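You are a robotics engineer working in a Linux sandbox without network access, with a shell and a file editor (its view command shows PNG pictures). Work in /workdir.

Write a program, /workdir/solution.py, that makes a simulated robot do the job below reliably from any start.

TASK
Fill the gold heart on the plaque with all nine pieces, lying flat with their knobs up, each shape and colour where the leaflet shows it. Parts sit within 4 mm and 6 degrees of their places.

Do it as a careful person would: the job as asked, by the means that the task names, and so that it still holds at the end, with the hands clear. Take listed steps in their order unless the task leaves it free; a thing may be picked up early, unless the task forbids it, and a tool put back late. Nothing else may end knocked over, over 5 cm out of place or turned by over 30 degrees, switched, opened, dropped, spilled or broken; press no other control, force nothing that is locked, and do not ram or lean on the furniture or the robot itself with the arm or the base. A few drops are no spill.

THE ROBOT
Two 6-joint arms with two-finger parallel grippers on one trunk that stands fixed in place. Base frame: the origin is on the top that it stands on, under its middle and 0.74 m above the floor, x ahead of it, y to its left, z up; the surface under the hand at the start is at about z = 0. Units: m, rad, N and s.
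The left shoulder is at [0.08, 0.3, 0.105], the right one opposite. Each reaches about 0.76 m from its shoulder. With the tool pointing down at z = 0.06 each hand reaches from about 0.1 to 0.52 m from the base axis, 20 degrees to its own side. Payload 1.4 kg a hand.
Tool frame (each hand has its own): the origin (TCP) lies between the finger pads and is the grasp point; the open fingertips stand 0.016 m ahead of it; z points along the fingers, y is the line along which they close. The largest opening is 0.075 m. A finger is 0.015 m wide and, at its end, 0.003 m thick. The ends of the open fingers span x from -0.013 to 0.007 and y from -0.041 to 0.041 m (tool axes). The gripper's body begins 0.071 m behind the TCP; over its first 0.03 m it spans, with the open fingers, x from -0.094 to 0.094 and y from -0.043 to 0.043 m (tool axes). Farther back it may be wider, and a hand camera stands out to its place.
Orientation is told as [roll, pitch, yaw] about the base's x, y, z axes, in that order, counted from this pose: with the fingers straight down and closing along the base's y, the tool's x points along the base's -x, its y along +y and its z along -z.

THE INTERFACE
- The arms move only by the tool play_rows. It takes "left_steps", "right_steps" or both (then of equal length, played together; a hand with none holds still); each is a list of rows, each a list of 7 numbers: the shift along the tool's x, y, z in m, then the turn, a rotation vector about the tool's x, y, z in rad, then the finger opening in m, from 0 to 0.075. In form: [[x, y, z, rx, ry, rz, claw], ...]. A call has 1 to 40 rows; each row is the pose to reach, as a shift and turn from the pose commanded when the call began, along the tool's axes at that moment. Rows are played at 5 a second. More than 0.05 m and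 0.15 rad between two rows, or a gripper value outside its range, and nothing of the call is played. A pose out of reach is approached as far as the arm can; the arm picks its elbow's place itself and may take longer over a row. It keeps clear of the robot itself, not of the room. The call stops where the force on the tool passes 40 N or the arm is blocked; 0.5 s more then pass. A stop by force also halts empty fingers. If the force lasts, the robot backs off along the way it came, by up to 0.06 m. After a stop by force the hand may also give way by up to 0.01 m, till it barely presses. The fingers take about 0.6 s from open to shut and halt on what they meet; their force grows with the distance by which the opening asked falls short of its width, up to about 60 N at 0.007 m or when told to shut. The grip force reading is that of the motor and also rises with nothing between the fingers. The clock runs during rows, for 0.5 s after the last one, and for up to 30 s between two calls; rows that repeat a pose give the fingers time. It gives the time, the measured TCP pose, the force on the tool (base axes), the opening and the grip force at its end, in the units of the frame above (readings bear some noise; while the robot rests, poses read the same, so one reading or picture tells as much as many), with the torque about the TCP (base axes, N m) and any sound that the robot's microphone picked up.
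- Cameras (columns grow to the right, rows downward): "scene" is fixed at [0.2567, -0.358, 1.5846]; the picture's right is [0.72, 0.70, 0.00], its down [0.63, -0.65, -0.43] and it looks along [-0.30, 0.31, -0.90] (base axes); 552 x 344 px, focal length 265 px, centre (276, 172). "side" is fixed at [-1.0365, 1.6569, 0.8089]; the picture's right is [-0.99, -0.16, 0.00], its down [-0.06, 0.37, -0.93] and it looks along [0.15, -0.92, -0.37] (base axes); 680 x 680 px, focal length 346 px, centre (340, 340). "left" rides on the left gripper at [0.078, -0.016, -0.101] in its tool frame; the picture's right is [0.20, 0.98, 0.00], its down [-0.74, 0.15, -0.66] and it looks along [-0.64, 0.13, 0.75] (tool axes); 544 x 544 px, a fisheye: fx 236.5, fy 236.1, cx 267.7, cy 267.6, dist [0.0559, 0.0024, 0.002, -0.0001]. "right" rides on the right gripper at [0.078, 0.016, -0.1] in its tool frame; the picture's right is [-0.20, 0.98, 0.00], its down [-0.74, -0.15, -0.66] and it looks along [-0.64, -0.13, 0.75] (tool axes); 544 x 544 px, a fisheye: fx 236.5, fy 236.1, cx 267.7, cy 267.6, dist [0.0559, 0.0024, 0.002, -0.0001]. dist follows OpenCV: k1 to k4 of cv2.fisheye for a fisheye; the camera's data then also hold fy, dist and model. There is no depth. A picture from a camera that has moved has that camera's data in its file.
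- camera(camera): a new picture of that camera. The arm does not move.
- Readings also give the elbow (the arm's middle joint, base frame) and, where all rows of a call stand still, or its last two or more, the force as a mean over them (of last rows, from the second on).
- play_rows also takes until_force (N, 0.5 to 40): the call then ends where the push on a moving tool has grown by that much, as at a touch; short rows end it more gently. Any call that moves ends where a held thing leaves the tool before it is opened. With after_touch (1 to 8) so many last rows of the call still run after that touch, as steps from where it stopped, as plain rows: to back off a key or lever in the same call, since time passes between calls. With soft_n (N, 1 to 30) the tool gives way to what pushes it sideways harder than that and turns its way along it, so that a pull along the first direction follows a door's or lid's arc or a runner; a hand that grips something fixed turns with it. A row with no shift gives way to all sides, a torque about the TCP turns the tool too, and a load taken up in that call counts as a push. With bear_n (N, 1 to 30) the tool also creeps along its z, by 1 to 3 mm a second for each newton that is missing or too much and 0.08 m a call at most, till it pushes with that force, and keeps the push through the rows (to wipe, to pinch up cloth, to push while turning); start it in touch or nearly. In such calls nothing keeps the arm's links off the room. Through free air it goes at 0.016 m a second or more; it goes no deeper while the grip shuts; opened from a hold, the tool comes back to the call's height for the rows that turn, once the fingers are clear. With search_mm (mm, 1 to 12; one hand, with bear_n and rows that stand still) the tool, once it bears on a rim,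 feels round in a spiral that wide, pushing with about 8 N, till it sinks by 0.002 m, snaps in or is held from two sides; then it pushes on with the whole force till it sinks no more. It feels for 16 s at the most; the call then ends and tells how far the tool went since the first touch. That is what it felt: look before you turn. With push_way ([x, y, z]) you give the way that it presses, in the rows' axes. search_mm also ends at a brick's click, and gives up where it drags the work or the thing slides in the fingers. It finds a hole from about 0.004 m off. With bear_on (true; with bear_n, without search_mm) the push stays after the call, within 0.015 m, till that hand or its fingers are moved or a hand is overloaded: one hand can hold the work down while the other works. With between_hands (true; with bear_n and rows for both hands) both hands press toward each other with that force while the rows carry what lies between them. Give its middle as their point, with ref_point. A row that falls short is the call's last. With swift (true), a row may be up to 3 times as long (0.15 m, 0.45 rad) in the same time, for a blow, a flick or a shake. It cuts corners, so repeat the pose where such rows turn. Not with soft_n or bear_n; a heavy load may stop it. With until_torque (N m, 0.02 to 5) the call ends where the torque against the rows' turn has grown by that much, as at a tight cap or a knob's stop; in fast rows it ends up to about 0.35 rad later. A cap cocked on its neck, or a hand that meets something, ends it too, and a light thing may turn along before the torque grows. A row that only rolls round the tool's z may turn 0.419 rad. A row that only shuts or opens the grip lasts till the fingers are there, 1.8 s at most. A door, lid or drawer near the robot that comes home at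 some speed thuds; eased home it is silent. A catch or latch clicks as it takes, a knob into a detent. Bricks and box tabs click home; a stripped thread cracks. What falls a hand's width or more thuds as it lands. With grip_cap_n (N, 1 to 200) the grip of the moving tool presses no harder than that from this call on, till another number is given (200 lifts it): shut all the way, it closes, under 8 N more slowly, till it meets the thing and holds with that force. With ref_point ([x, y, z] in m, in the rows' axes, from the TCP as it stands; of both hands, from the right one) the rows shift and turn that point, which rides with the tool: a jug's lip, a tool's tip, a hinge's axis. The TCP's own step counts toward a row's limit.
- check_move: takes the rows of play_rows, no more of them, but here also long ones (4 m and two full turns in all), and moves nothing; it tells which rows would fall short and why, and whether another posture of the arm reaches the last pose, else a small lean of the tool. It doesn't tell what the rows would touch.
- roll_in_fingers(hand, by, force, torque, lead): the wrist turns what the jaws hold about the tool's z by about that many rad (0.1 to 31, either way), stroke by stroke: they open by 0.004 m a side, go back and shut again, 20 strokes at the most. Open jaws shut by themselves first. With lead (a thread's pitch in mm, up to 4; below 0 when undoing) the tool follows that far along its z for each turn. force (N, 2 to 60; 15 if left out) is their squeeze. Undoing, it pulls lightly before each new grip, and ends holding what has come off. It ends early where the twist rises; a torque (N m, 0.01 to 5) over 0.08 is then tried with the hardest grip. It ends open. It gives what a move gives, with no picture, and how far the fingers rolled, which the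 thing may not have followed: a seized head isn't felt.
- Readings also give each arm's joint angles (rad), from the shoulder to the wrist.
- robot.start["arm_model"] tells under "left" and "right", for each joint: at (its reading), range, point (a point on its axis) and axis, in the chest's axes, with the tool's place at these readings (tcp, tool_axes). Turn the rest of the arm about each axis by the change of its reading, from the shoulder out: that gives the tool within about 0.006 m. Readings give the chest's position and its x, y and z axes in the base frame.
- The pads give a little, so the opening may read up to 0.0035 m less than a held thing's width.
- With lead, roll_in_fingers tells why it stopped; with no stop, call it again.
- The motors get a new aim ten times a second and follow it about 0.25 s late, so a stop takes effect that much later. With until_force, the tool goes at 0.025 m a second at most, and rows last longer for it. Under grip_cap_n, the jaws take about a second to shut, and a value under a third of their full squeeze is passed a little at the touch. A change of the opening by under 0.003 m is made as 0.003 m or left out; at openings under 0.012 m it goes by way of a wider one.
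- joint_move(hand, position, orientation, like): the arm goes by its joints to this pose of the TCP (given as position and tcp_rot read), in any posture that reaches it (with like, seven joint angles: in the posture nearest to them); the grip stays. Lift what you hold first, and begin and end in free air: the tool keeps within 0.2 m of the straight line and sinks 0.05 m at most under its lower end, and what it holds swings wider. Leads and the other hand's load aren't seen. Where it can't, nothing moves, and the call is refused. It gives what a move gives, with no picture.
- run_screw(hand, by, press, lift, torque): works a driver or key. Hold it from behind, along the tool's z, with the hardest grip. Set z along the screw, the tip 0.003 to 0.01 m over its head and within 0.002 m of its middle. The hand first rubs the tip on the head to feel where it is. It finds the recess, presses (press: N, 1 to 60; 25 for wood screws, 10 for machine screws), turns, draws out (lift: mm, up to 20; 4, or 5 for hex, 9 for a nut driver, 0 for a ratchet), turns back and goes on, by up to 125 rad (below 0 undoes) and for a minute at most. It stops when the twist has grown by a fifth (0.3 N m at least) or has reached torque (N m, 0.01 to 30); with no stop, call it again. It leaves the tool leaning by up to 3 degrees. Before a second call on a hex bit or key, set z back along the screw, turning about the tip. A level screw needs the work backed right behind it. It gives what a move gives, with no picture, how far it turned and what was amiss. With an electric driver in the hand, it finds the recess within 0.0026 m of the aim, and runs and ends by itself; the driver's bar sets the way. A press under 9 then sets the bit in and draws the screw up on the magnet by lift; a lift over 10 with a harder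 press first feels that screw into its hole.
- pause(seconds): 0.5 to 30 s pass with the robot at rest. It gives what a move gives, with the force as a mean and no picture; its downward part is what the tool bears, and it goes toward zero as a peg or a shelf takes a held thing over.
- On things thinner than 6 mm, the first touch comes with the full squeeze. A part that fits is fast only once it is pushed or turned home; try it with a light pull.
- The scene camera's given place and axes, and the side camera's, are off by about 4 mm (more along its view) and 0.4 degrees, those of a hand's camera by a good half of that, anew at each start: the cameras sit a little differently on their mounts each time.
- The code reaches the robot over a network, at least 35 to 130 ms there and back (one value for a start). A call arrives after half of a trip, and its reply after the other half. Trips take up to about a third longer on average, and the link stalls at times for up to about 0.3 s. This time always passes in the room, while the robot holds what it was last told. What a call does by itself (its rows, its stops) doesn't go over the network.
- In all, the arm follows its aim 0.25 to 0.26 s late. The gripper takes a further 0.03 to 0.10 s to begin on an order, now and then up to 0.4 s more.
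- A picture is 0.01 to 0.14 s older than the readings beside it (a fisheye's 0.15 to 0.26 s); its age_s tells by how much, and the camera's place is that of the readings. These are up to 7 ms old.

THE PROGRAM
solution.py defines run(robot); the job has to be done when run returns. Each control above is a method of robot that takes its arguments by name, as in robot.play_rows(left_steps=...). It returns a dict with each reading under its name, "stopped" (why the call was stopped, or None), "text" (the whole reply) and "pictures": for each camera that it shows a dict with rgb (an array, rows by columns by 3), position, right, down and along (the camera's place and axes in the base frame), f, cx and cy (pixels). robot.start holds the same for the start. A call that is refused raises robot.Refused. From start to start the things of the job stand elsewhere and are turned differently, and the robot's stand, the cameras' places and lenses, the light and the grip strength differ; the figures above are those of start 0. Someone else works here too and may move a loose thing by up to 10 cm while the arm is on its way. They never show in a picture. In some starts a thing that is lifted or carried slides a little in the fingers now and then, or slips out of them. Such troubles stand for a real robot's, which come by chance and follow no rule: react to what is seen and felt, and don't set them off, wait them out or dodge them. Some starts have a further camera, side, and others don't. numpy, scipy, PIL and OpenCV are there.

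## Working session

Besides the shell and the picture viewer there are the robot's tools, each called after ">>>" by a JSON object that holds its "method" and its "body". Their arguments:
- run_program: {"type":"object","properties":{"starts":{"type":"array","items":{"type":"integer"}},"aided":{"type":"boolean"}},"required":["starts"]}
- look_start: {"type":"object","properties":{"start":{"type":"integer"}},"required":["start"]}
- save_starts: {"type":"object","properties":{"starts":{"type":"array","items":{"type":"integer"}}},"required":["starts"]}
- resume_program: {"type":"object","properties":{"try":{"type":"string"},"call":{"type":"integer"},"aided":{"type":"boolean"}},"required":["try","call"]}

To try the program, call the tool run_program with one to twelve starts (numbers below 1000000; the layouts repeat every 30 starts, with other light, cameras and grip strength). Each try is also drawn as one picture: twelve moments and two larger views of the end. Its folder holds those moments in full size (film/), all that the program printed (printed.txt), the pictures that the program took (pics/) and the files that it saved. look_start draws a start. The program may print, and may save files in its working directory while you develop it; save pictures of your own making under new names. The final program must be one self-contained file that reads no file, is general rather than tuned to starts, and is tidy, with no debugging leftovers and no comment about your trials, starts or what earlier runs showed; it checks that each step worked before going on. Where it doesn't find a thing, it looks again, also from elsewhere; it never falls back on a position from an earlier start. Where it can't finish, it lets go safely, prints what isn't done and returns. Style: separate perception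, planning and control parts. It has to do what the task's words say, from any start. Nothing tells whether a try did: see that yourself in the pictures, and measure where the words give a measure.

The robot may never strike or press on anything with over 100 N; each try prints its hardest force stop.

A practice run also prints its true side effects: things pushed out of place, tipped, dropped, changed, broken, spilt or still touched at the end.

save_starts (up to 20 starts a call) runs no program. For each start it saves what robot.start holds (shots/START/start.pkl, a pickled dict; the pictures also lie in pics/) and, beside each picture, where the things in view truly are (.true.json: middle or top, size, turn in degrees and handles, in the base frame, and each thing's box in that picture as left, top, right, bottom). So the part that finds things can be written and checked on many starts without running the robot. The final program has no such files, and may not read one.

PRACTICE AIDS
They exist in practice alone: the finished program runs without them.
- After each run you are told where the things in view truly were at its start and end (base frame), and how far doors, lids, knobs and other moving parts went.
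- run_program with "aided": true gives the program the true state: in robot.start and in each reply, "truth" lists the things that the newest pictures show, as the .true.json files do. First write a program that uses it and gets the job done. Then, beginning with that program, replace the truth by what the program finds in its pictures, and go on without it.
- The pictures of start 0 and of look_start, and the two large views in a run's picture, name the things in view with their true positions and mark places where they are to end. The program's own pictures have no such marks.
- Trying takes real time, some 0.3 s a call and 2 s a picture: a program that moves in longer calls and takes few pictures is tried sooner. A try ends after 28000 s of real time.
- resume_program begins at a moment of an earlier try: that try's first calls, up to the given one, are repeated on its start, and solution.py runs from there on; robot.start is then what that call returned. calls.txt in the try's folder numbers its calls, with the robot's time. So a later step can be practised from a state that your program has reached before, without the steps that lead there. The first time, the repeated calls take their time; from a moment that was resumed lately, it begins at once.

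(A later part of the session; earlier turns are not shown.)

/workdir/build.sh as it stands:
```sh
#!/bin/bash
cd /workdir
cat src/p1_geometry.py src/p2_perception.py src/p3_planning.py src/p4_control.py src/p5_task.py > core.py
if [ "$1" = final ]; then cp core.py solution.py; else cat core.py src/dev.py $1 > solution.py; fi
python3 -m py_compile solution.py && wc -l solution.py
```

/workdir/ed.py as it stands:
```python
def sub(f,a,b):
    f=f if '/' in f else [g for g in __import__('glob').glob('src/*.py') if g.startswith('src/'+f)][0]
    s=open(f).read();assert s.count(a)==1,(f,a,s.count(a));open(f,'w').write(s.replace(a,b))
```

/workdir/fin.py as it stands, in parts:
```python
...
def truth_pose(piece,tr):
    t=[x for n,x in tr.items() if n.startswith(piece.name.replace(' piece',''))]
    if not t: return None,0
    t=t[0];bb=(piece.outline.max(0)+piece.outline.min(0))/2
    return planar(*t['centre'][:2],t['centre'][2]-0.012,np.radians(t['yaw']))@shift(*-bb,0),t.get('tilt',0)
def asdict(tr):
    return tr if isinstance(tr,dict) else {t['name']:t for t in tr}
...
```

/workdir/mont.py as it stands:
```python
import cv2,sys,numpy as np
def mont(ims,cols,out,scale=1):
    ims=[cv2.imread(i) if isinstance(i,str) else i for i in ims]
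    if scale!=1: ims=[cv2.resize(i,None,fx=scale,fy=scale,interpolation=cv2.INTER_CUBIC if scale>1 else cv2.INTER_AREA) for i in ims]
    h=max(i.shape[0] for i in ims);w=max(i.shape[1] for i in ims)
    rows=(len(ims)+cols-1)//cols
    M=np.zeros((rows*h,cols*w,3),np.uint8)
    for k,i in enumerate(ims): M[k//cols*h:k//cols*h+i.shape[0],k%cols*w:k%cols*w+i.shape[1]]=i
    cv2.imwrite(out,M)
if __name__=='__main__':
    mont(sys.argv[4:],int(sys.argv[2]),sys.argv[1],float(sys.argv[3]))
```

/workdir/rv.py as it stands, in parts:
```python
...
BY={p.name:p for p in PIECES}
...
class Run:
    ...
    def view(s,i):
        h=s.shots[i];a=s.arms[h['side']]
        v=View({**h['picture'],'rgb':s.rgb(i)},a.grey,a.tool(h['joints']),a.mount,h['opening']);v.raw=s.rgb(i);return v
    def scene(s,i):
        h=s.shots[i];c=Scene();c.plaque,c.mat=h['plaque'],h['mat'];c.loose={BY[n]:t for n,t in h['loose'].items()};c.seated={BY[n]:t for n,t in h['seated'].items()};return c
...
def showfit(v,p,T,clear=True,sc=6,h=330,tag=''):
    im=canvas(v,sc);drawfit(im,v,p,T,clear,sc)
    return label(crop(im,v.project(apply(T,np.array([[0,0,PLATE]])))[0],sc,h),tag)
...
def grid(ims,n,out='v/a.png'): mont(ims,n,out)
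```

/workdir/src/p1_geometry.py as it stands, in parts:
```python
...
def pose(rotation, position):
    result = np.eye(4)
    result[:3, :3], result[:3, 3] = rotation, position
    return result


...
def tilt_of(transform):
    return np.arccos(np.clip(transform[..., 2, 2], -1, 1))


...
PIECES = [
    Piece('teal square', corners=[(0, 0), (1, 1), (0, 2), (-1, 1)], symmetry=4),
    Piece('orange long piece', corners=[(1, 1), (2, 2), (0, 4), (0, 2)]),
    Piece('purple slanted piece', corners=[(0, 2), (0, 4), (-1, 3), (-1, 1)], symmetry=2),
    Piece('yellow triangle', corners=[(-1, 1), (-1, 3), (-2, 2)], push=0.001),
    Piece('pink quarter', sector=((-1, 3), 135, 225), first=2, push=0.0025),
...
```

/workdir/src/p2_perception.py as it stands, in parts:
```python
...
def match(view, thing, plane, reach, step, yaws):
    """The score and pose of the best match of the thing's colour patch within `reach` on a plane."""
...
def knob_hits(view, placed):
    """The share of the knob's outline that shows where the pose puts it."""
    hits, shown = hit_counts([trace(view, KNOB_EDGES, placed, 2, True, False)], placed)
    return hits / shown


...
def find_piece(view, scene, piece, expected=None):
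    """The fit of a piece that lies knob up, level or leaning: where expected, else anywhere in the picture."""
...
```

>>> {"method": "run_program", "body": {"starts": [10,70,100,82,73,91,94,98,101,104,109,111], "aided": true}}

```text
start 10: the program ran to its end; ended at 578 s after 289 calls; force stops 0; side effects: none; picture: runs/021_start10/film.png
truly, at the start (base frame, m): heart plaque middle [0.289, 0.094, 0.019], turned -90.0 degrees; teal square piece middle [0.247, 0.479, 0.02], turned -144.0 degrees; orange long piece middle [0.301, -0.213, 0.021], turned -148.0 degrees; purple slanted piece middle [0.376, 0.466, 0.021], turned 93.0 degrees; yellow triangle piece middle [0.157, -0.09, 0.019], turned -68.0 degrees; red quarter piece middle [0.467, 0.141, 0.021], turned -98.0 degrees; pink quarter piece middle [0.235, 0.323, 0.021], turned 73.0 degrees; blue quarter piece middle [0.445, 0.313, 0.021], turned -62.0 degrees; green wedge piece middle [0.349, 0.308, 0.021], turned 15.0 degrees; pink wedge piece middle [0.437, 0.009, 0.021], turned 122.0 degrees; heart mosaic project board middle [0.334, 0.094, 0.005], turned -90.0 degrees; heart mosaic leaflet middle [0.624, 0.094, 0.133], turned -91.0 degrees; cardboard base middle [0.229, 0.574, 0.005], turned 89.0 degrees; desk caddy project board middle [0.322, 0.094, -0.28], turned -90.0 degrees
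truly, at the end (base frame, m): heart plaque middle [0.289, 0.094, 0.019], turned -90.0 degrees; teal square piece middle [0.247, 0.094, 0.034], turned 90.0 degrees; orange long piece middle [0.297, 0.061, 0.034], turned -90.0 degrees; purple slanted piece middle [0.298, 0.111, 0.034], turned 90.0 degrees; yellow triangle piece middle [0.281, 0.144, 0.034], turned -90.0 degrees; red quarter piece middle [0.339, 0.128, 0.034], turned -90.0 degrees; pink quarter piece middle [0.314, 0.151, 0.034], turned -90.0 degrees; blue quarter piece middle [0.314, 0.036, 0.034], turned -91.0 degrees; green wedge piece middle [0.339, 0.042, 0.034], turned -90.0 degrees; pink wedge piece middle [0.34, 0.078, 0.034], turned -91.0 degrees; cardboard base middle [0.229, 0.574, 0.005], turned 89.0 degrees; heart mosaic project board middle [0.334, 0.094, 0.005], turned -90.0 degrees; heart mosaic leaflet middle [0.624, 0.094, 0.133], turned -91.0 degrees
All nine pieces lie in the heart.

start 70: the program ran to its end; ended at 577 s after 287 calls; force stops 0; side effects: none; picture: runs/021_start70/film.png
truly, at the start (base frame, m): heart plaque middle [0.289, 0.094, 0.019], turned -90.0 degrees; teal square piece middle [0.247, 0.479, 0.02], turned -144.0 degrees; orange long piece middle [0.301, -0.213, 0.021], turned -148.0 degrees; purple slanted piece middle [0.376, 0.466, 0.021], turned 93.0 degrees; yellow triangle piece middle [0.157, -0.09, 0.019], turned -68.0 degrees; red quarter piece middle [0.467, 0.141, 0.021], turned -98.0 degrees; pink quarter piece middle [0.235, 0.323, 0.021], turned 73.0 degrees; blue quarter piece middle [0.445, 0.313, 0.021], turned -62.0 degrees; green wedge piece middle [0.349, 0.308, 0.021], turned 15.0 degrees; pink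 wedge piece middle [0.437, 0.009, 0.021], turned 122.0 degrees; heart mosaic project board middle [0.334, 0.094, 0.005], turned -90.0 degrees; heart mosaic leaflet middle [0.624, 0.094, 0.133], turned -91.0 degrees; cardboard base middle [0.229, 0.574, 0.005], turned 89.0 degrees; desk caddy project board middle [0.322, 0.094, -0.28], turned -90.0 degrees
truly, at the end (base frame, m): heart plaque middle [0.289, 0.094, 0.019], turned -90.0 degrees; teal square piece middle [0.247, 0.094, 0.034], turned 90.0 degrees; orange long piece middle [0.297, 0.061, 0.034], turned -90.0 degrees; purple slanted piece middle [0.298, 0.111, 0.034], turned 90.0 degrees; yellow triangle piece middle [0.28, 0.144, 0.034], turned -90.0 degrees; red quarter piece middle [0.339, 0.128, 0.034], turned -88.0 degrees; pink quarter piece middle [0.314, 0.151, 0.034], turned -90.0 degrees; blue quarter piece middle [0.314, 0.037, 0.034], turned -90.0 degrees; green wedge piece middle [0.339, 0.042, 0.034], turned -90.0 degrees; pink wedge piece middle [0.339, 0.079, 0.034], turned -90.0 degrees; cardboard base middle [0.229, 0.574, 0.005], turned 89.0 degrees; heart mosaic project board middle [0.334, 0.094, 0.005], turned -90.0 degrees; heart mosaic leaflet middle [0.624, 0.094, 0.133], turned -91.0 degrees
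[119 p45 259s] SETBACK the yellow triangle is not under the hand
All nine pieces lie in the heart.

start 100: the program ran to its end; ended at 598 s after 296 calls; force stops 0; side effects: none; picture: runs/021_start100/film.png
truly, at the start (base frame, m): heart plaque middle [0.289, 0.094, 0.019], turned -90.0 degrees; teal square piece middle [0.247, 0.479, 0.02], turned -144.0 degrees; orange long piece middle [0.301, -0.213, 0.021], turned -148.0 degrees; purple slanted piece middle [0.376, 0.466, 0.021], turned 93.0 degrees; yellow triangle piece middle [0.157, -0.09, 0.019], turned -68.0 degrees; red quarter piece middle [0.467, 0.141, 0.021], turned -98.0 degrees; pink quarter piece middle [0.235, 0.323, 0.021], turned 73.0 degrees; blue quarter piece middle [0.445, 0.313, 0.021], turned -62.0 degrees; green wedge piece middle [0.349, 0.308, 0.021], turned 15.0 degrees; pink wedge piece middle [0.437, 0.009, 0.021], turned 122.0 degrees; heart mosaic project board middle [0.334, 0.094, 0.005], turned -90.0 degrees; heart mosaic leaflet middle [0.624, 0.094, 0.133], turned -91.0 degrees; cardboard base middle [0.229, 0.574, 0.005], turned 89.0 degrees; desk caddy project board middle [0.322, 0.094, -0.28], turned -90.0 degrees
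truly, at the end (base frame, m): heart plaque middle [0.289, 0.094, 0.019], turned -90.0 degrees; teal square piece middle [0.247, 0.094, 0.034], turned 90.0 degrees; orange long piece middle [0.297, 0.061, 0.034], turned -90.0 degrees; purple slanted piece middle [0.298, 0.111, 0.034], turned 90.0 degrees; yellow triangle piece middle [0.281, 0.144, 0.034], turned -90.0 degrees; red quarter piece middle [0.338, 0.128, 0.034], turned -90.0 degrees; pink quarter piece middle [0.314, 0.151, 0.034], turned -89.0 degrees; blue quarter piece middle [0.315, 0.036, 0.034], turned -90.0 degrees; green wedge piece middle [0.34, 0.042, 0.034], turned -90.0 degrees; pink wedge piece middle [0.339, 0.079, 0.034], turned -91.0 degrees; cardboard base middle [0.229, 0.574, 0.005], turned 89.0 degrees; heart mosaic project board middle [0.334, 0.094, 0.005], turned -90.0 degrees; heart mosaic leaflet middle [0.624, 0.094, 0.133], turned -91.0 degrees
[69 p27 163s] SETBACK the orange long piece needs another grasp
All nine pieces lie in the heart.

start 82: the program ran to its end; ended at 578 s after 272 calls; force stops 0; side effects: none; picture: runs/021_start82/film.png
truly, at the start (base frame, m): heart plaque middle [0.289, -0.056, 0.019], turned -90.0 degrees; teal square piece middle [0.296, 0.261, 0.021], turned -70.0 degrees; orange long piece middle [0.437, -0.39, 0.021], turned -179.0 degrees; purple slanted piece middle [0.421, 0.252, 0.021], turned -143.0 degrees; yellow triangle piece middle [0.219, -0.358, 0.021], turned 42.0 degrees; red quarter piece middle [0.439, -0.035, 0.021], turned 84.0 degrees; blue quarter piece middle [0.449, 0.069, 0.021], turned 76.0 degrees; green wedge piece middle [0.354, 0.16, 0.021], turned 111.0 degrees; pink wedge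 piece middle [0.431, -0.207, 0.021], turned 40.0 degrees; cardboard base middle [0.267, 0.438, 0.005], turned 80.0 degrees; heart mosaic project board middle [0.334, -0.056, 0.005], turned -90.0 degrees; heart mosaic leaflet middle [0.619, -0.039, 0.133], turned -90.0 degrees
truly, at the end (base frame, m): heart plaque middle [0.289, -0.056, 0.019], turned -90.0 degrees; teal square piece middle [0.247, -0.056, 0.034], turned -180.0 degrees; orange long piece middle [0.297, -0.089, 0.034], turned -90.0 degrees; purple slanted piece middle [0.297, -0.039, 0.034], turned 90.0 degrees; yellow triangle piece middle [0.281, -0.006, 0.034], turned -90.0 degrees; red quarter piece middle [0.338, -0.022, 0.034], turned -90.0 degrees; pink quarter piece middle [0.315, 0.002, 0.034], turned -89.0 degrees; blue quarter piece middle [0.314, -0.113, 0.034], turned -90.0 degrees; green wedge piece middle [0.34, -0.106, 0.034], turned -89.0 degrees; pink wedge piece middle [0.339, -0.071, 0.034], turned -90.0 degrees; cardboard base middle [0.267, 0.438, 0.005], turned 80.0 degrees; heart mosaic project board middle [0.334, -0.056, 0.005], turned -90.0 degrees; red tape gun middle [0.351, 0.738, 0.029], turned 10.0 degrees
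All nine pieces lie in the heart.

start 73: the program ran to its end; ended at 564 s after 269 calls; force stops 0; side effects: none; picture: runs/021_start73/film.png
truly, at the start (base frame, m): heart plaque middle [0.339, -0.056, 0.019], turned -90.0 degrees; teal square piece middle [0.21, 0.18, 0.02], turned 91.0 degrees; orange long piece middle [0.366, -0.425, 0.021], turned -3.0 degrees; purple slanted piece middle [0.498, 0.212, 0.021], turned -83.0 degrees; yellow triangle piece middle [0.222, -0.235, 0.021], turned -49.0 degrees; red quarter piece middle [0.39, -0.238, 0.021], turned -60.0 degrees; pink quarter piece middle [0.295, 0.167, 0.021], turned 164.0 degrees; blue quarter piece middle [0.42, 0.139, 0.021], turned 74.0 degrees; green wedge piece middle [0.494, 0.032, 0.021], turned 90.0 degrees; pink wedge piece middle [0.493, -0.045, 0.021], turned -51.0 degrees; cardboard base middle [0.306, 0.433, 0.005], turned 77.0 degrees; heart mosaic project board middle [0.384, -0.056, 0.005], turned -90.0 degrees; heart mosaic leaflet middle [0.676, -0.08, 0.133], turned -90.0 degrees
truly, at the end (base frame, m): heart plaque middle [0.339, -0.056, 0.019], turned -90.0 degrees; teal square piece middle [0.297, -0.056, 0.034], turned 90.0 degrees; orange long piece middle [0.347, -0.089, 0.034], turned -90.0 degrees; purple slanted piece middle [0.348, -0.039, 0.034], turned -90.0 degrees; yellow triangle piece middle [0.33, -0.006, 0.034], turned -90.0 degrees; red quarter piece middle [0.388, -0.022, 0.034], turned -90.0 degrees; pink quarter piece middle [0.364, 0.001, 0.034], turned -89.0 degrees; blue quarter piece middle [0.365, -0.115, 0.034], turned -90.0 degrees; green wedge piece middle [0.391, -0.106, 0.034], turned -90.0 degrees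; pink wedge piece middle [0.389, -0.071, 0.034], turned -90.0 degrees; cardboard base middle [0.306, 0.433, 0.005], turned 77.0 degrees; heart mosaic project board middle [0.384, -0.056, 0.005], turned -90.0 degrees; red tape gun middle [0.401, 0.738, 0.029], turned 10.0 degrees
All nine pieces lie in the heart.

start 91: the program ran to its end; ended at 575 s after 283 calls; force stops 0; side effects: none; picture: runs/021_start91/film.png
truly, at the start (base frame, m): heart plaque middle [0.341, 0.092, 0.019], turned -90.0 degrees; teal square piece middle [0.218, 0.32, 0.021], turned -48.0 degrees; orange long piece middle [0.36, -0.246, 0.021], turned -35.0 degrees; purple slanted piece middle [0.494, 0.418, 0.021], turned -147.0 degrees; yellow triangle piece middle [0.282, -0.124, 0.021], turned 29.0 degrees; red quarter piece middle [0.517, 0.022, 0.021], turned 62.0 degrees; pink quarter piece middle [0.312, 0.275, 0.021], turned -160.0 degrees; blue quarter piece middle [0.507, 0.119, 0.021], turned -52.0 degrees; green wedge piece middle [0.532, 0.204, 0.021], turned -11.0 degrees; pink wedge piece middle [0.387, -0.103, 0.021], turned 15.0 degrees; heart mosaic project board middle [0.386, 0.092, 0.005], turned -90.0 degrees; cardboard base middle [0.32, 0.581, 0.005], turned 91.0 degrees; heart mosaic leaflet middle [0.671, 0.116, 0.133], turned -90.0 degrees; desk caddy project board middle [0.372, 0.094, -0.28], turned -90.0 degrees
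truly, at the end (base frame, m): heart plaque middle [0.341, 0.092, 0.019], turned -90.0 degrees; teal square piece middle [0.299, 0.092, 0.034], turned -180.0 degrees; orange long piece middle [0.349, 0.058, 0.034], turned -90.0 degrees; purple slanted piece middle [0.35, 0.109, 0.034], turned 90.0 degrees; yellow triangle piece middle [0.332, 0.142, 0.034], turned -90.0 degrees; red quarter piece middle [0.39, 0.126, 0.034], turned -90.0 degrees; pink quarter piece middle [0.366, 0.149, 0.034], turned -89.0 degrees; blue quarter piece middle [0.367, 0.033, 0.034], turned -92.0 degrees; green wedge piece middle [0.392, 0.039, 0.034], turned -90.0 degrees; pink wedge piece middle [0.392, 0.077, 0.034], turned -89.0 degrees; cardboard base middle [0.32, 0.581, 0.005], turned 91.0 degrees; heart mosaic project board middle [0.386, 0.092, 0.005], turned -90.0 degrees; heart mosaic leaflet middle [0.671, 0.116, 0.133], turned -90.0 degrees
[135 p51 284s] SETBACK the pink quarter is not under the hand
All nine pieces lie in the heart.

start 94: the program ran to its end; ended at 515 s after 252 calls; force stops 0; side effects: none; picture: runs/021_start94/film.png
truly, at the start (base frame, m): heart plaque middle [0.289, 0.044, 0.019], turned -90.0 degrees; teal square piece middle [0.193, 0.347, 0.021], turned -35.0 degrees; orange long piece middle [0.311, -0.303, 0.021], turned -140.0 degrees; purple slanted piece middle [0.418, 0.363, 0.021], turned -146.0 degrees; yellow triangle piece middle [0.238, -0.166, 0.021], turned -104.0 degrees; red quarter piece middle [0.454, -0.155, 0.021], turned -136.0 degrees; pink quarter piece middle [0.162, 0.228, 0.021], turned -14.0 degrees; blue quarter piece middle [0.454, 0.127, 0.021], turned -137.0 degrees; green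 wedge piece middle [0.429, 0.262, 0.021], turned 79.0 degrees; pink wedge piece middle [0.463, 0.022, 0.021], turned -61.0 degrees; heart mosaic project board middle [0.334, 0.044, 0.005], turned -90.0 degrees; heart mosaic leaflet middle [0.623, 0.105, 0.133], turned -91.0 degrees; cardboard base middle [0.206, 0.533, 0.005], turned 99.0 degrees
truly, at the end (base frame, m): heart plaque middle [0.289, 0.044, 0.019], turned -90.0 degrees; teal square piece middle [0.247, 0.044, 0.034], turned -180.0 degrees; orange long piece middle [0.297, 0.011, 0.034], turned -90.0 degrees; purple slanted piece middle [0.298, 0.061, 0.034], turned 90.0 degrees; yellow triangle piece middle [0.281, 0.094, 0.034], turned -90.0 degrees; red quarter piece middle [0.339, 0.078, 0.034], turned -90.0 degrees; pink quarter piece middle [0.315, 0.103, 0.034], turned -90.0 degrees; blue quarter piece middle [0.314, -0.014, 0.034], turned -91.0 degrees; green wedge piece middle [0.34, -0.008, 0.034], turned -91.0 degrees; pink wedge piece middle [0.339, 0.029, 0.034], turned -90.0 degrees; cardboard base middle [0.206, 0.533, 0.005], turned 99.0 degrees; heart mosaic project board middle [0.334, 0.044, 0.005], turned -90.0 degrees; heart mosaic leaflet middle [0.623, 0.105, 0.133], turned -91.0 degrees
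All nine pieces lie in the heart.

start 98: the program ran to its end; ended at 571 s after 294 calls; force stops 0; side effects: none; picture: runs/021_start98/film.png
truly, at the start (base frame, m): heart plaque middle [0.339, 0.094, 0.019], turned -90.0 degrees; teal square piece middle [0.326, 0.487, 0.018], turned -53.0 degrees; orange long piece middle [0.35, -0.281, 0.021], turned -118.0 degrees; purple slanted piece middle [0.449, 0.439, 0.021], turned -76.0 degrees; yellow triangle piece middle [0.324, -0.072, 0.021], turned -10.0 degrees; red quarter piece middle [0.521, 0.028, 0.021], turned -3.0 degrees; pink quarter piece middle [0.28, 0.296, 0.021], turned -7.0 degrees; blue quarter piece middle [0.464, 0.307, 0.021], turned 81.0 degrees; green wedge piece middle [0.5, 0.108, 0.021], turned -24.0 degrees; pink wedge piece middle [0.44, -0.089, 0.021], turned 76.0 degrees; heart mosaic project board middle [0.384, 0.094, 0.005], turned -90.0 degrees; heart mosaic leaflet middle [0.671, 0.081, 0.133], turned -90.0 degrees; cardboard base middle [0.304, 0.611, 0.005], turned 97.0 degrees; desk caddy project board middle [0.372, 0.094, -0.28], turned -90.0 degrees
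truly, at the end (base frame, m): heart plaque middle [0.339, 0.094, 0.019], turned -90.0 degrees; teal square piece middle [0.297, 0.094, 0.034], turned -180.0 degrees; orange long piece middle [0.348, 0.061, 0.034], turned -89.0 degrees; purple slanted piece middle [0.348, 0.111, 0.034], turned -89.0 degrees; yellow triangle piece middle [0.331, 0.144, 0.034], turned -89.0 degrees; red quarter piece middle [0.389, 0.128, 0.034], turned -89.0 degrees; pink quarter piece middle [0.364, 0.152, 0.034], turned -89.0 degrees; blue quarter piece middle [0.365, 0.036, 0.034], turned -91.0 degrees; green wedge piece middle [0.39, 0.042, 0.034], turned -90.0 degrees; pink wedge piece middle [0.389, 0.079, 0.034], turned -89.0 degrees; cardboard base middle [0.304, 0.611, 0.005], turned 97.0 degrees; heart mosaic project board middle [0.384, 0.094, 0.005], turned -90.0 degrees
[62 p25 141s] STOPPED time_s: 141.3 | left_position: [0.3104, 0.3696, 0.1996] | left_tcp_rot: [-0.085, -0.497, 0
[62 p25 141s] SETBACK right arm: stopped in row 8 (right hand): the held thing left the tool; the commanded pose
All nine pieces lie in the heart.

start 101: the program ran to its end; ended at 518 s after 258 calls; force stops 0; side effects: none; picture: runs/021_start101/film.png
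truly, at the start (base frame, m): heart plaque middle [0.289, 0.044, 0.019], turned -90.0 degrees; teal square piece middle [0.238, 0.413, 0.021], turned 160.0 degrees; orange long piece middle [0.457, -0.185, 0.021], turned 167.0 degrees; purple slanted piece middle [0.412, 0.345, 0.021], turned -17.0 degrees; yellow triangle piece middle [0.209, -0.194, 0.021], turned -103.0 degrees; red quarter piece middle [0.335, -0.169, 0.021], turned -85.0 degrees; pink quarter piece middle [0.186, 0.224, 0.021], turned -158.0 degrees; blue quarter piece middle [0.452, -0.023, 0.021], turned 25.0 degrees; green wedge piece middle [0.318, 0.218, 0.021], turned 41.0 degrees; pink wedge piece middle [0.48, 0.103, 0.021], turned 15.0 degrees; heart mosaic project board middle [0.334, 0.044, 0.005], turned -90.0 degrees; heart mosaic leaflet middle [0.624, 0.049, 0.133], turned -92.0 degrees; cardboard base middle [0.207, 0.546, 0.005], turned 91.0 degrees
truly, at the end (base frame, m): heart plaque middle [0.289, 0.044, 0.019], turned -90.0 degrees; teal square piece middle [0.247, 0.044, 0.034], turned 90.0 degrees; orange long piece middle [0.298, 0.011, 0.034], turned -89.0 degrees; purple slanted piece middle [0.298, 0.061, 0.034], turned -89.0 degrees; yellow triangle piece middle [0.282, 0.094, 0.034], turned -90.0 degrees; red quarter piece middle [0.339, 0.079, 0.034], turned -90.0 degrees; pink quarter piece middle [0.315, 0.103, 0.034], turned -90.0 degrees; blue quarter piece middle [0.315, -0.015, 0.034], turned -91.0 degrees; green wedge piece middle [0.34, -0.008, 0.034], turned -90.0 degrees; pink wedge piece middle [0.34, 0.029, 0.034], turned -90.0 degrees; cardboard base middle [0.207, 0.546, 0.005], turned 91.0 degrees; heart mosaic project board middle [0.334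, 0.044, 0.005], turned -90.0 degrees
[158 p57 329s] SETBACK the red quarter needs another grasp
[160 p58 332s] SETBACK the red quarter needs another grasp
All nine pieces lie in the heart.

start 104: the program ran to its end; ended at 596 s after 298 calls; force stops 0; side effects: none; picture: runs/021_start104/film.png
truly, at the start (base frame, m): heart plaque middle [0.339, -0.006, 0.019], turned -90.0 degrees; teal square piece middle [0.291, 0.38, 0.02], turned 67.0 degrees; orange long piece middle [0.509, -0.292, 0.021], turned -101.0 degrees; purple slanted piece middle [0.473, 0.31, 0.021], turned -80.0 degrees; yellow triangle piece middle [0.252, -0.17, 0.021], turned -30.0 degrees; red quarter piece middle [0.421, -0.168, 0.021], turned -120.0 degrees; pink quarter piece middle [0.254, 0.164, 0.021], turned -106.0 degrees; blue quarter piece middle [0.501, 0.094, 0.021], turned -154.0 degrees; green wedge piece middle [0.505, 0.181, 0.021], turned 69.0 degrees; pink wedge piece middle [0.5, -0.135, 0.021], turned 35.0 degrees; cardboard base middle [0.32, 0.484, 0.005], turned 109.0 degrees; heart mosaic project board middle [0.384, -0.006, 0.005], turned -90.0 degrees; heart mosaic leaflet middle [0.669, -0.006, 0.133], turned -90.0 degrees
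truly, at the end (base frame, m): heart plaque middle [0.339, -0.006, 0.019], turned -90.0 degrees; teal square piece middle [0.297, -0.006, 0.034], turned -90.0 degrees; orange long piece middle [0.348, -0.039, 0.034], turned -89.0 degrees; purple slanted piece middle [0.348, 0.011, 0.034], turned -88.0 degrees; yellow triangle piece middle [0.331, 0.044, 0.034], turned -88.0 degrees; red quarter piece middle [0.389, 0.029, 0.034], turned -88.0 degrees; pink quarter piece middle [0.364, 0.052, 0.034], turned -88.0 degrees; blue quarter piece middle [0.365, -0.065, 0.034], turned -92.0 degrees; green wedge piece middle [0.388, -0.058, 0.034], turned -92.0 degrees; pink wedge piece middle [0.389, -0.021, 0.034], turned -89.0 degrees; cardboard base middle [0.32, 0.484, 0.005], turned 109.0 degrees; heart mosaic project board middle [0.384, -0.006, 0.005], turned -90.0 degrees
[101 p39 214s] NOT SEATED 0
[220 p80 434s] NOT SEATED 0
All nine pieces lie in the heart.

start 109: the program ran to its end; ended at 582 s after 282 calls; force stops 0; side effects: none; picture: runs/021_start109/film.png
truly, at the start (base frame, m): heart plaque middle [0.339, 0.044, 0.019], turned -90.0 degrees; teal square piece middle [0.32, 0.274, 0.021], turned -166.0 degrees; orange long piece middle [0.45, -0.231, 0.021], turned -97.0 degrees; purple slanted piece middle [0.432, 0.402, 0.021], turned 48.0 degrees; yellow triangle piece middle [0.243, -0.211, 0.021], turned -26.0 degrees; red quarter piece middle [0.401, -0.115, 0.021], turned 113.0 degrees; pink quarter piece middle [0.215, 0.208, 0.021], turned 113.0 degrees; blue quarter piece middle [0.459, 0.235, 0.021], turned -119.0 degrees; green wedge piece middle [0.532, 0.105, 0.021], turned -69.0 degrees; pink wedge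 piece middle [0.51, -0.086, 0.021], turned -30.0 degrees; heart mosaic project board middle [0.384, 0.044, 0.005], turned -90.0 degrees; cardboard base middle [0.423, 0.547, 0.005], turned 104.0 degrees; heart mosaic leaflet middle [0.669, 0.044, 0.133], turned -90.0 degrees
truly, at the end (base frame, m): heart plaque middle [0.339, 0.044, 0.019], turned -90.0 degrees; teal square piece middle [0.297, 0.044, 0.034], turned 180.0 degrees; orange long piece middle [0.347, 0.011, 0.034], turned -90.0 degrees; purple slanted piece middle [0.348, 0.061, 0.034], turned -90.0 degrees; yellow triangle piece middle [0.331, 0.094, 0.034], turned -90.0 degrees; red quarter piece middle [0.389, 0.078, 0.034], turned -91.0 degrees; pink quarter piece middle [0.365, 0.103, 0.034], turned -89.0 degrees; blue quarter piece middle [0.365, -0.014, 0.034], turned -90.0 degrees; green wedge piece middle [0.39, -0.008, 0.034], turned -90.0 degrees; pink wedge piece middle [0.39, 0.028, 0.034], turned -90.0 degrees; cardboard base middle [0.423, 0.547, 0.005], turned 104.0 degrees; heart mosaic project board middle [0.384, 0.044, 0.005], turned -90.0 degrees
[172 p64 365s] SETBACK the fingers did not shut on the knob of the red quarter
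All nine pieces lie in the heart.

start 111: the program ran to its end; ended at 607 s after 282 calls; force stops 0; side effects: none; picture: runs/021_start111/film.png
truly, at the start (base frame, m): heart plaque middle [0.339, 0.044, 0.019], turned -90.0 degrees; teal square piece middle [0.218, 0.278, 0.021], turned -16.0 degrees; orange long piece middle [0.338, -0.277, 0.021], turned 156.0 degrees; purple slanted piece middle [0.418, 0.426, 0.022], turned 162.0 degrees; yellow triangle piece middle [0.252, -0.167, 0.021], turned 107.0 degrees; red quarter piece middle [0.528, -0.04, 0.021], turned 90.0 degrees; pink quarter piece middle [0.296, 0.418, 0.021], turned 86.0 degrees; blue quarter piece middle [0.502, 0.204, 0.021], turned -96.0 degrees; green wedge piece middle [0.421, 0.257, 0.021], turned 129.0 degrees; pink wedge piece middle [0.34, -0.169, 0.021], turned -120.0 degrees; cardboard base middle [0.342, 0.519, 0.005], turned 90.0 degrees; heart mosaic project board middle [0.384, 0.044, 0.005], turned -90.0 degrees; heart mosaic leaflet middle [0.674, 0.041, 0.133], turned -89.0 degrees
truly, at the end (base frame, m): heart plaque middle [0.339, 0.044, 0.019], turned -90.0 degrees; teal square piece middle [0.297, 0.044, 0.034], turned -90.0 degrees; orange long piece middle [0.347, 0.011, 0.034], turned -90.0 degrees; purple slanted piece middle [0.347, 0.061, 0.034], turned 90.0 degrees; yellow triangle piece middle [0.331, 0.094, 0.034], turned -90.0 degrees; red quarter piece middle [0.389, 0.079, 0.034], turned -90.0 degrees; pink quarter piece middle [0.364, 0.102, 0.034], turned -89.0 degrees; blue quarter piece middle [0.364, -0.014, 0.034], turned -91.0 degrees; green wedge piece middle [0.39, -0.009, 0.034], turned -91.0 degrees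; pink wedge piece middle [0.389, 0.029, 0.034], turned -90.0 degrees; cardboard base middle [0.342, 0.52, 0.005], turned 91.0 degrees; heart mosaic project board middle [0.384, 0.044, 0.005], turned -90.0 degrees
[53 p22 134s] SETBACK the orange long piece needs another grasp
All nine pieces lie in the heart.
```

```bash
cd /workdir && rm -rf src_v8 && cp -r src src_v8 && python3 fin.py 021 | awk '/^runs/{if(n)print n,m,y,t;n=$1;m=0;y=0;t=0;next}{for(i=1;i<=NF;i++){if($i=="mid"&&$(i+1)>m)m=$(i+1);if($i=="yaw"){v=$(i+1)<0?-$(i+1):$(i+1);if(v>y)y=v};if($i=="tilt"&&$(i+1)>t)t=$(i+1)}}END{print n,m,y,t}'; for s in 70 91 109; do echo == $s; grep -B8 -A8 SETBACK runs/021_start$s/notes.txt | cut -c1-170; done
```

```text
runs/021_start10 2.1 1 0
runs/021_start100 2.3 1.0 0
runs/021_start101 2.0 1.0 0
runs/021_start104 2.3 2.0 0
runs/021_start109 1.9 1.0 0
runs/021_start111 2.3 1.0 0
runs/021_start70 2.3 2.0 0
runs/021_start73 2.3 1.0 0
runs/021_start82 2.3 1.0 0
runs/021_start91 2.2 2 0
runs/021_start94 2.3 1 0
runs/021_start98 2.3 1.0 0
== 70
[105 p40 232s] down [ 1.3 -0.3  0.7  9.5 19.5  0.1] 1.21
[112 p42 243s]       flat teal square 1.0 0.84 [  0.3  -0.8   0.1   9.9 -10.4   4. ] 0.47
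[112 p42 243s]       flat orange long piece 0.98 0.98 [ 1.1 -0.1  0.3 13.4 -4.8  4.5] 0.92
[112 p42 243s]       flat purple slanted piece 0.96 0.95 [ 1.5 -0.4  0.3  7.   3.6  0.3] 0.59
[112 p42 243s] ===== yellow triangle right spot [258.1 -69.2] cost 7.84
[115 p43 253s] pick change [  1.1  -4.8  -3.5 -31.8  13.5   2.2] 0.91 0.96
[117 p44 256s] grasp miss [  3.2   0.3 -10.7] 0.98 0.8
[119 p45 259s] 0.48 0.39
[119 p45 259s] SETBACK the yellow triangle is not under the hand
[122 p46 264s] ===== yellow triangle right spot [209.  -69.2] cost 7.73
[124 p47 269s] pick change [ -0.5   1.5   3.1 168.7 -20.1 -56. ] 0.88 0.93
[126 p48 274s] grasp miss [ 3.9 -0.2 -8.7] 0.74 0.39
[128 p49 276s] grasp miss [ 0.6 -0.1 -0.4] 0.79 0.39
[131 p50 280s]       held 0.65 0.45 0.91 [  0.3   0.9   0.8  77.  -68.1  11.6] 0.98
[133 p51 283s]       held 0.96 0.69 False False False
[136 p51 291s] ===== yellow triangle left spot None cost 0.98
[140 p52 302s] pick change [  0.4  -5.    6.3   0.    0.  -12.6] 0.85 0.82
== 91
[124 p47 262s] down [ 0.5  1.2  0.6 10.   1.4  4.6] 0.88
[131 p49 275s]       flat teal square 0.99 0.87 [  0.3  -0.7   0.3  10.4 -13.7   9.4] 0.78
[131 p49 275s]       flat orange long piece 0.97 0.97 [ 0.3 -0.7  0.3  8.9 -5.1  2. ] 0.69
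[131 p49 275s]       flat purple slanted piece 0.96 0.94 [ 0.5 -1.3  0.5  6.2  1.6 -4.4] 0.75
[131 p49 275s]       flat yellow triangle 0.95 0.87 [ 0.7  0.7  0.2 -1.5  3.4 -2.2] 0.3
[131 p49 275s] ===== pink quarter left spot None cost 0.4
[133 p50 280s] pick change [ -0.4   0.3   2.9   0.    0.  -12.6] 1.0 1.0
[135 p51 284s] 0.0 0.0
[135 p51 284s] SETBACK the pink quarter is not under the hand
[138 p52 290s] ===== pink quarter left spot None cost 0.32
[140 p53 300s] pick change [  0.3   1.5   1.6   0.    0.  -14.2] 1.0 1.0
[142 p54 307s] grasp miss [1.9 1.8 0.1] 1.0 0.76
[145 p55 311s]       held 0.12 0.08 1.0 [-1.7  0.2 -0.1 -5.3 -2.7 -0.7] 2.09
[147 p56 315s]       held 0.98 0.69 False False False
[149 p57 318s]       held 0.77 0.54 0.77 [-0.   0.  -0.2  4.5 -0.7 -1.5] 0.07
[149 p57 318s]    crossing [  1.6  -2.6   1.1 -18.  -32.    3.5] above 9.76
[150 p57 320s]    crossing [ 1.8 -1.5  0.8 -3.2 -2.9  1.9] above 6.16
== 109
[158 p58 334s]       flat pink quarter 0.99 0.94 [-0.5  0.2  1.7 -7.4 10.4 11. ] 2.01
[158 p58 334s] ===== red quarter right spot None cost 5.0
[161 p59 346s] pick change [ -5.9   0.3  -9.5 -88.5  22.9  37. ] 0.9 0.91
[163 p60 353s] grasp miss [ 0.8 -3.3 -8. ] 0.94 0.71
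[165 p61 355s] grasp miss [-2.9  1.3 -6.2] 0.92 0.66
[167 p62 358s] grasp miss [-1.8  1.4 -6.3] 0.9 0.65
[169 p63 361s] grasp miss [-1.9  0.6 -7.1] 0.9 0.65
[171 p64 363s] grasp miss [-1.5  0.8 -7.8] 0.87 0.62
[172 p64 365s] SETBACK the fingers did not shut on the knob of the red quarter
[177 p65 375s] ===== red quarter right spot None cost 5.27
[179 p66 382s] pick change [-0.2 -0.4  2.2  0.   0.  -0.4] 1.0 0.91
[181 p67 387s] grasp miss [-1.3  0.4 -1.3] 1.0 0.65
[184 p68 391s]       held 1.0 0.74 False False False
[186 p69 397s]       held 0.9 0.67 False False False
[188 p70 399s]       held 1.0 0.74 False False False
[188 p70 399s]    crossing [  2.2  -0.3   0.7  15.2 -10.7  11.1] above 12.25
[189 p70 402s]    crossing [ 0.6 -0.7  0.2 -1.3  5.6  4.6] above 3.15
```

```bash
cd /workdir && cat rv.py | head -70
```

```text
import pickle,glob,sys,importlib
from core import *
import core
from mont import mont
np.set_printoptions(precision=1,suppress=True,linewidth=220)
BY={p.name:p for p in PIECES}
for p in PIECES: BY[''.join(w[0] for w in p.name.split()[:2])]=p
class A:
    def joints_for(s,T): return s.kinematics.joints(T)-s.zeros
    def tool(s,q): return s.kinematics.tool(q+s.zeros)
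class Run:
    def __init__(s,name):
        s.dir=glob.glob(f'/workdir/runs/{name}')[0];s.log=pickle.load(open(s.dir+'/log.pkl','rb'));s.shots=s.log['shots']
        fs=sorted(glob.glob(s.dir+'/pics/*.png'),key=lambda f:int(f.split('/')[-1].split('_')[0]));s.files=[f for f in fs if not f.split('/')[-1].startswith('000')][-len(s.shots):]
        s.kin={};s.arms={}
        for d in('left','right'):
            s.kin[d]=Kinematics.__new__(Kinematics);vars(s.kin[d]).update(s.log['kin'][d])
            a=s.arms[d]=A();a.kinematics=s.kin[d];a.side=d;c=[x for x in s.shots if x['side']==d]
            if c: a.zeros,a.mount,a.grey=c[-1]['zeros'],c[-1]['mount'],c[-1]['grey']
    def rgb(s,i): return cv2.imread(s.files[i])[...,::-1]
    def view(s,i):
        h=s.shots[i];a=s.arms[h['side']]
        v=View({**h['picture'],'rgb':s.rgb(i)},a.grey,a.tool(h['joints']),a.mount,h['opening']);v.raw=s.rgb(i);return v
    def scene(s,i):
        h=s.shots[i];c=Scene();c.plaque,c.mat=h['plaque'],h['mat'];c.loose={BY[n]:t for n,t in h['loose'].items()};c.seated={BY[n]:t for n,t in h['seated'].items()};return c
def canvas(v,sc): return cv2.resize(np.ascontiguousarray(v.raw[...,::-1]),None,fx=sc,fy=sc,interpolation=cv2.INTER_CUBIC)
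def dots(im,px,sc,col,r=14):
    for p in px: cv2.circle(im,tuple(np.round(((p+0.5)*sc-0.5)*16).astype(int).tolist()),r,col,-1,cv2.LINE_AA,4)
def crop(im,c,sc,h):
    c=np.clip((np.array(c)*sc).astype(int),h,544*sc-h);return im[c[1]-h:c[1]+h,c[0]-h:c[0]+h].copy()
def label(im,t): cv2.putText(im,str(t),(4,18),0,0.6,(0,0,0),4);cv2.putText(im,str(t),(4,18),0,0.6,(255,255,255),1);return im
def drawfit(im,v,p,T,clear,sc):
    for m in (trace(v.hiding([apply(T,KNOB)]),p.edges,T,2,clear),trace(v,KNOB_EDGES,T,2,True,False)):
        ms=misses_of([m],T);w=m.weights>0
        dots(im,v.project(apply(T,m.points))[m.counted|w],sc,(255,255,255),14)
        dots(im,m.pixels[w&(np.abs(ms)<0.8)],sc,(0,255,0),20);dots(im,m.pixels[w&(np.abs(ms)>=0.8)],sc,(0,0,255),28)
def showfit(v,p,T,clear=True,sc=6,h=330,tag=''):
    im=canvas(v,sc);drawfit(im,v,p,T,clear,sc)
    return label(crop(im,v.project(apply(T,np.array([[0,0,PLATE]])))[0],sc,h),tag)
def heart(r,i,sc=3,h=330,tag=''):
    v=r.view(i);return label(crop(canvas(v,sc),v.project(r.shots[i]['plaque'][None,:3,3])[0],sc,h),f'{i} {tag}')
def grid(ims,n,out='v/a.png'): mont(ims,n,out)
```

```bash
cd /workdir && cat > q.py <<'E'
from rv import *
import fin
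def tr(r,i,p):
    t=fin.asdict(r.shots[i]['truth']);x=[x for n,x in t.items() if n.startswith(p.name.replace(' piece',''))]
    return x and (np.array(x[0]['centre'])*1e3,x[0]['yaw'],x[0].get('tilt'))
ims=[]
for name,p,idx in (('021_start109',BY['rq'],(58,59,60,63)),('021_start70',BY['yt'],(42,43,44,47)),):
    r=Run(name)
    for i in idx:
        v=r.view(i);T=r.shots[min(i+1,len(r.shots)-1)]['loose'].get(p.name)
        if T is None: T=r.shots[i]['loose'][p.name]
        print(name,i,tr(r,i,p),T[:3,3]*1e3,np.degrees(tilt_of(T)))
        ims.append(showfit(v,p,T,sc=4,h=220,tag=f'{name[-3:]} {i}'))
r=Run('021_start91')
for i in (49,50,51): print(i,tr(r,i,BY['pq']))
grid(ims,4)
E
python3 q.py
```

```text
021_start109 58 (array([ 401., -115.,   21.]), 112.0, 0) [ 396.8 -130.1    2.2] 5.237225407100508
021_start109 59 (array([ 401., -115.,   21.]), 112.0, 0) [ 400.3 -133.7    1.7] 5.4183905415806795
021_start109 60 (array([ 401., -115.,   21.]), 112.0, 0) [ 399.7 -133.9    1.1] 6.126753109899835
021_start109 63 (array([ 402., -116.,   22.]), 114.0, 2) [ 401.9 -135.     0.8] 7.488965189347028
021_start70 42 (array([157., -90.,  19.]), -67.0, 21) [169.2 -90.   10.8] 20.493456511968144
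021_start70 43 (array([157., -90.,  19.]), -67.0, 21) [171.7 -89.8   9.1] 20.87257832402932
021_start70 44 (array([154., -89.,  18.]), -69.0, 45) [171.7 -89.8   9.1] 20.87257832402932
021_start70 47 (array([154., -90.,  18.]), -55.0, 28) [167.8 -89.2  11.3] 26.1091722315662
49 (array([312., 275.,  21.]), -160.0, 0)
50 (array([390., 251.,  21.]), -147.0, 0)
51 (array([390., 251.,  21.]), -147.0, 0)
```

View /workdir/v/a.png

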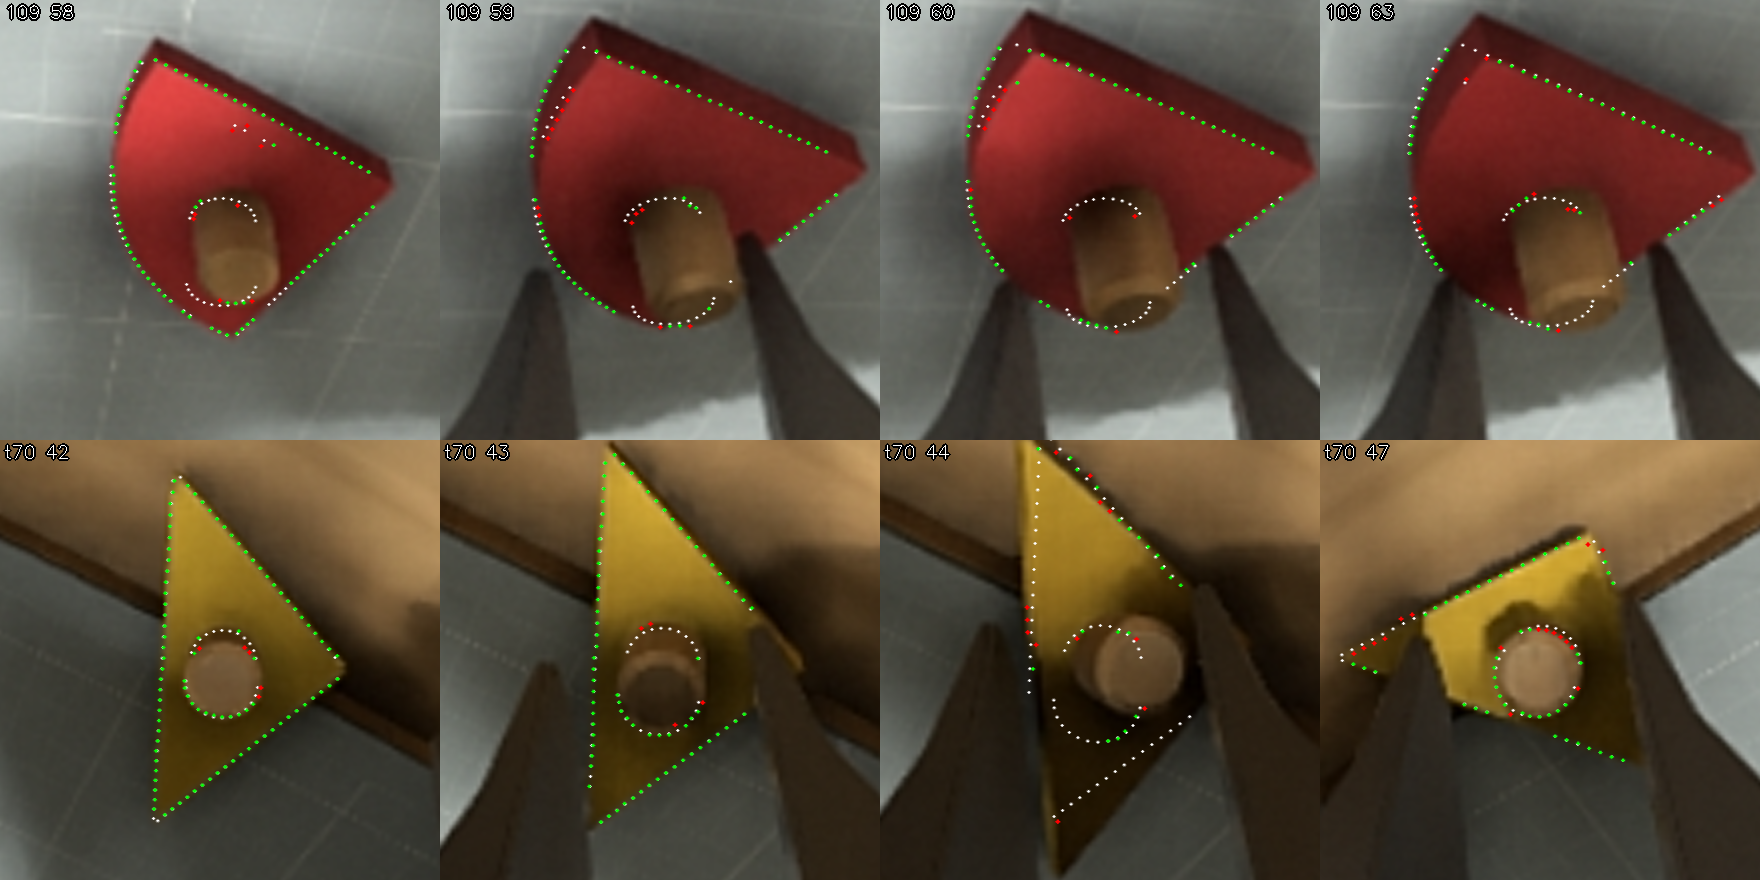

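```bash
cd /workdir && cat t_tilt.py; grep -h "pick change" runs/021*/notes.txt runs/020*/notes.txt | awk '{print $(NF-1)}' | sort -n | uniq -c | tr '\n' ';'; echo; grep -h "grasp miss" runs/021*/notes.txt | wc -l;  grep -h "pick change" runs/021*/notes.txt | wc -l
```

```text
# single-view piece fits against the truth, on logged views with an open hand
from rv import *
from fin import truth_pose,asdict
import time
R=[];t0=time.time()
for name in sys.argv[1:]:
    r=Run(name)
    for i,h in enumerate(r.shots):
        if h['opening']<0.06 or i<12 or h['piece'] or not h['truth']: continue
        v=r.view(i);sc=r.scene(i);tr=asdict(h['truth'])
        for p,pl in sc.loose.items():
            if in_plain_view(v,p,pl):
                T,tl=truth_pose(p,tr)
                if T is None or norm(T[:2,3]-pl[:2,3])>0.03: continue
                f=find_piece(v,sc,p,pl)
                if not f: print(name,i,p.name,'MISS tilt',tl);R.append((np.nan,tl,0));continue
                e=np.degrees(tilt_of(f.pose))-tl;R.append((e,tl,f.quality))
                if abs(e)>5: print(name,i,p.name,'tilt',tl,'err',round(e),'q',round(f.quality,2),'d',norm(pl[:3,3]-v.camera[:3,3]).round(2),'expected tilt',np.degrees(tilt_of(pl)).round())
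R=np.array(R);print(len(R),'miss',np.isnan(R[:,0]).sum(),'>5:',(np.abs(R[:,0])>5).sum(),'>3.4:',(np.abs(R[:,0])>3.4).sum(),'tilted',(R[:,1]>3).sum(),time.time()-t0)
      1 0.64;      1 0.71;      1 0.74;      3 0.78;      4 0.82;      4 0.84;      2 0.85;      2 0.86;      7 0.87;      5 0.88;      1 0.89;      4 0.9;      9 0.91;      9 0.92;      9 0.93;     20 0.94;     18 0.95;     11 0.96;     25 0.97;     12 0.98;     33 0.99;     83 1.0;
160
127
```

```bash
cd /workdir && cat > t_pick.py <<'E'
# find_piece on the first view of each pick, against the truth
from rv import *
from fin import truth_pose,asdict
import time,re
def picks(name):
    r=Run(name);cur=None
    for l in open(r.dir+'/notes.txt'):
        m=re.match(r'\[\d+ p(\d+) \S+\] (.*)',l)
        if not m: continue
        if m[2].startswith('====='): cur=[p for p in PIECES if p.name in l][0]
        if m[2].startswith('pick change'): yield r,int(m[1])-1,cur
if __name__=='__main__':
  R=[];t0=time.time()
  for name in sorted(sum([[d.split('/')[-1] for d in glob.glob(f'runs/{a}*')] for a in sys.argv[1:]],[])):
    for r,i,p in picks(name):
        h=r.shots[i];T,tl=truth_pose(p,asdict(h['truth']))
        if T is None: continue
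        v=r.view(i);sc=r.scene(i);f=find_piece(v,sc,p,sc.loose[p])
        if not f: print(name,i,p.name,'MISS');continue
        e=np.degrees(tilt_of(f.pose))-tl;dz=(f.pose[2,3]-T[2,3])*1e3;kh=knob_hits(v,f.pose);R.append((e,dz,f.quality,kh,tl))
        if abs(e)>3.4 or abs(dz)>6.5 and tl<3: print(name,i,p.name,'tilt',tl,'err',round(e,1),'dz',round(dz,1),'q',round(f.quality,2),'knob',round(kh,2))
  R=np.array(R);L=R[R[:,4]<3];print(len(R),'dz',L[:,1].mean().round(1),L[:,1].std().round(1),'knob pct',np.percentile(R[:,3],(1,5,10,25,50,75))*100,time.time()-t0)
E
python3 t_pick.py 020 021
```

```text
020_start62 43 yellow triangle tilt 0 err 0.3 dz 6.7 q 0.97 knob 0.81
021_start10 85 pink wedge tilt 0 err 4.5 dz 8.1 q 0.95 knob 0.35
021_start100 88 pink wedge tilt 0 err 0.8 dz 8.9 q 0.93 knob 0.46
021_start109 58 red quarter tilt 0 err 5.2 dz -6.8 q 0.9 knob 0.19
264 dz 0.5 2.0 knob pct [ 40.9  53.8  65.4  84.6  96.2 100. ] 66.41309809684753
```

```bash
cd /workdir && python3 - <<'E'
from ed import sub
sub('p2', """    if not any(fit.quality > 0.85 for fit in found):
        for spot""", """    if not any(fit.quality > 0.85 and knob_hits(view, fit.pose) > 0.6 for fit in found):
        for spot""")
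E
./build.sh && python3 t_pick.py 020 021; cat > q.py <<'E'
from rv import *
ims=[]
for name,p,i in (('021_start109',BY['rq'],58),('021_start10',BY['pw'],85),('021_start100',BY['pw'],88)):
    r=Run(name);v=r.view(i);sc=r.scene(i);f=find_piece(v,sc,p,sc.loose[p]);print(f.quality,f.pose[:3,3]*1e3,sc.loose[p][:3,3]*1e3)
    ims.append(showfit(v,p,f.pose,sc=6,h=260,tag=f'{name[-3:]} {i}'))
grid(ims,3)
E
python3 q.py
```

```text
1749 solution.py
020_start10 84 pink wedge tilt 0 err 0.7 dz 6.6 q 0.91 knob 0.5
020_start62 43 yellow triangle tilt 0 err 0.3 dz 6.7 q 0.97 knob 0.81
021_start100 88 pink wedge tilt 0 err 0.8 dz 8.9 q 0.95 knob 0.46
021_start70 88 pink wedge tilt 0 err 0.2 dz 6.7 q 0.93 knob 0.5
264 dz 0.5 1.9 knob pct [ 46.2  54.4  65.4  84.6  96.2 100. ] 88.42425060272217
1.0 [ 395.2 -122.2    8.6] [ 394.8 -124.5   11.7]
0.8133845885025336 [440.6   5.2  14.7] [438.8  10.9  10.8]
0.9459745762711864 [438.9   5.1  17.9] [438.2  11.3   9.3]
```

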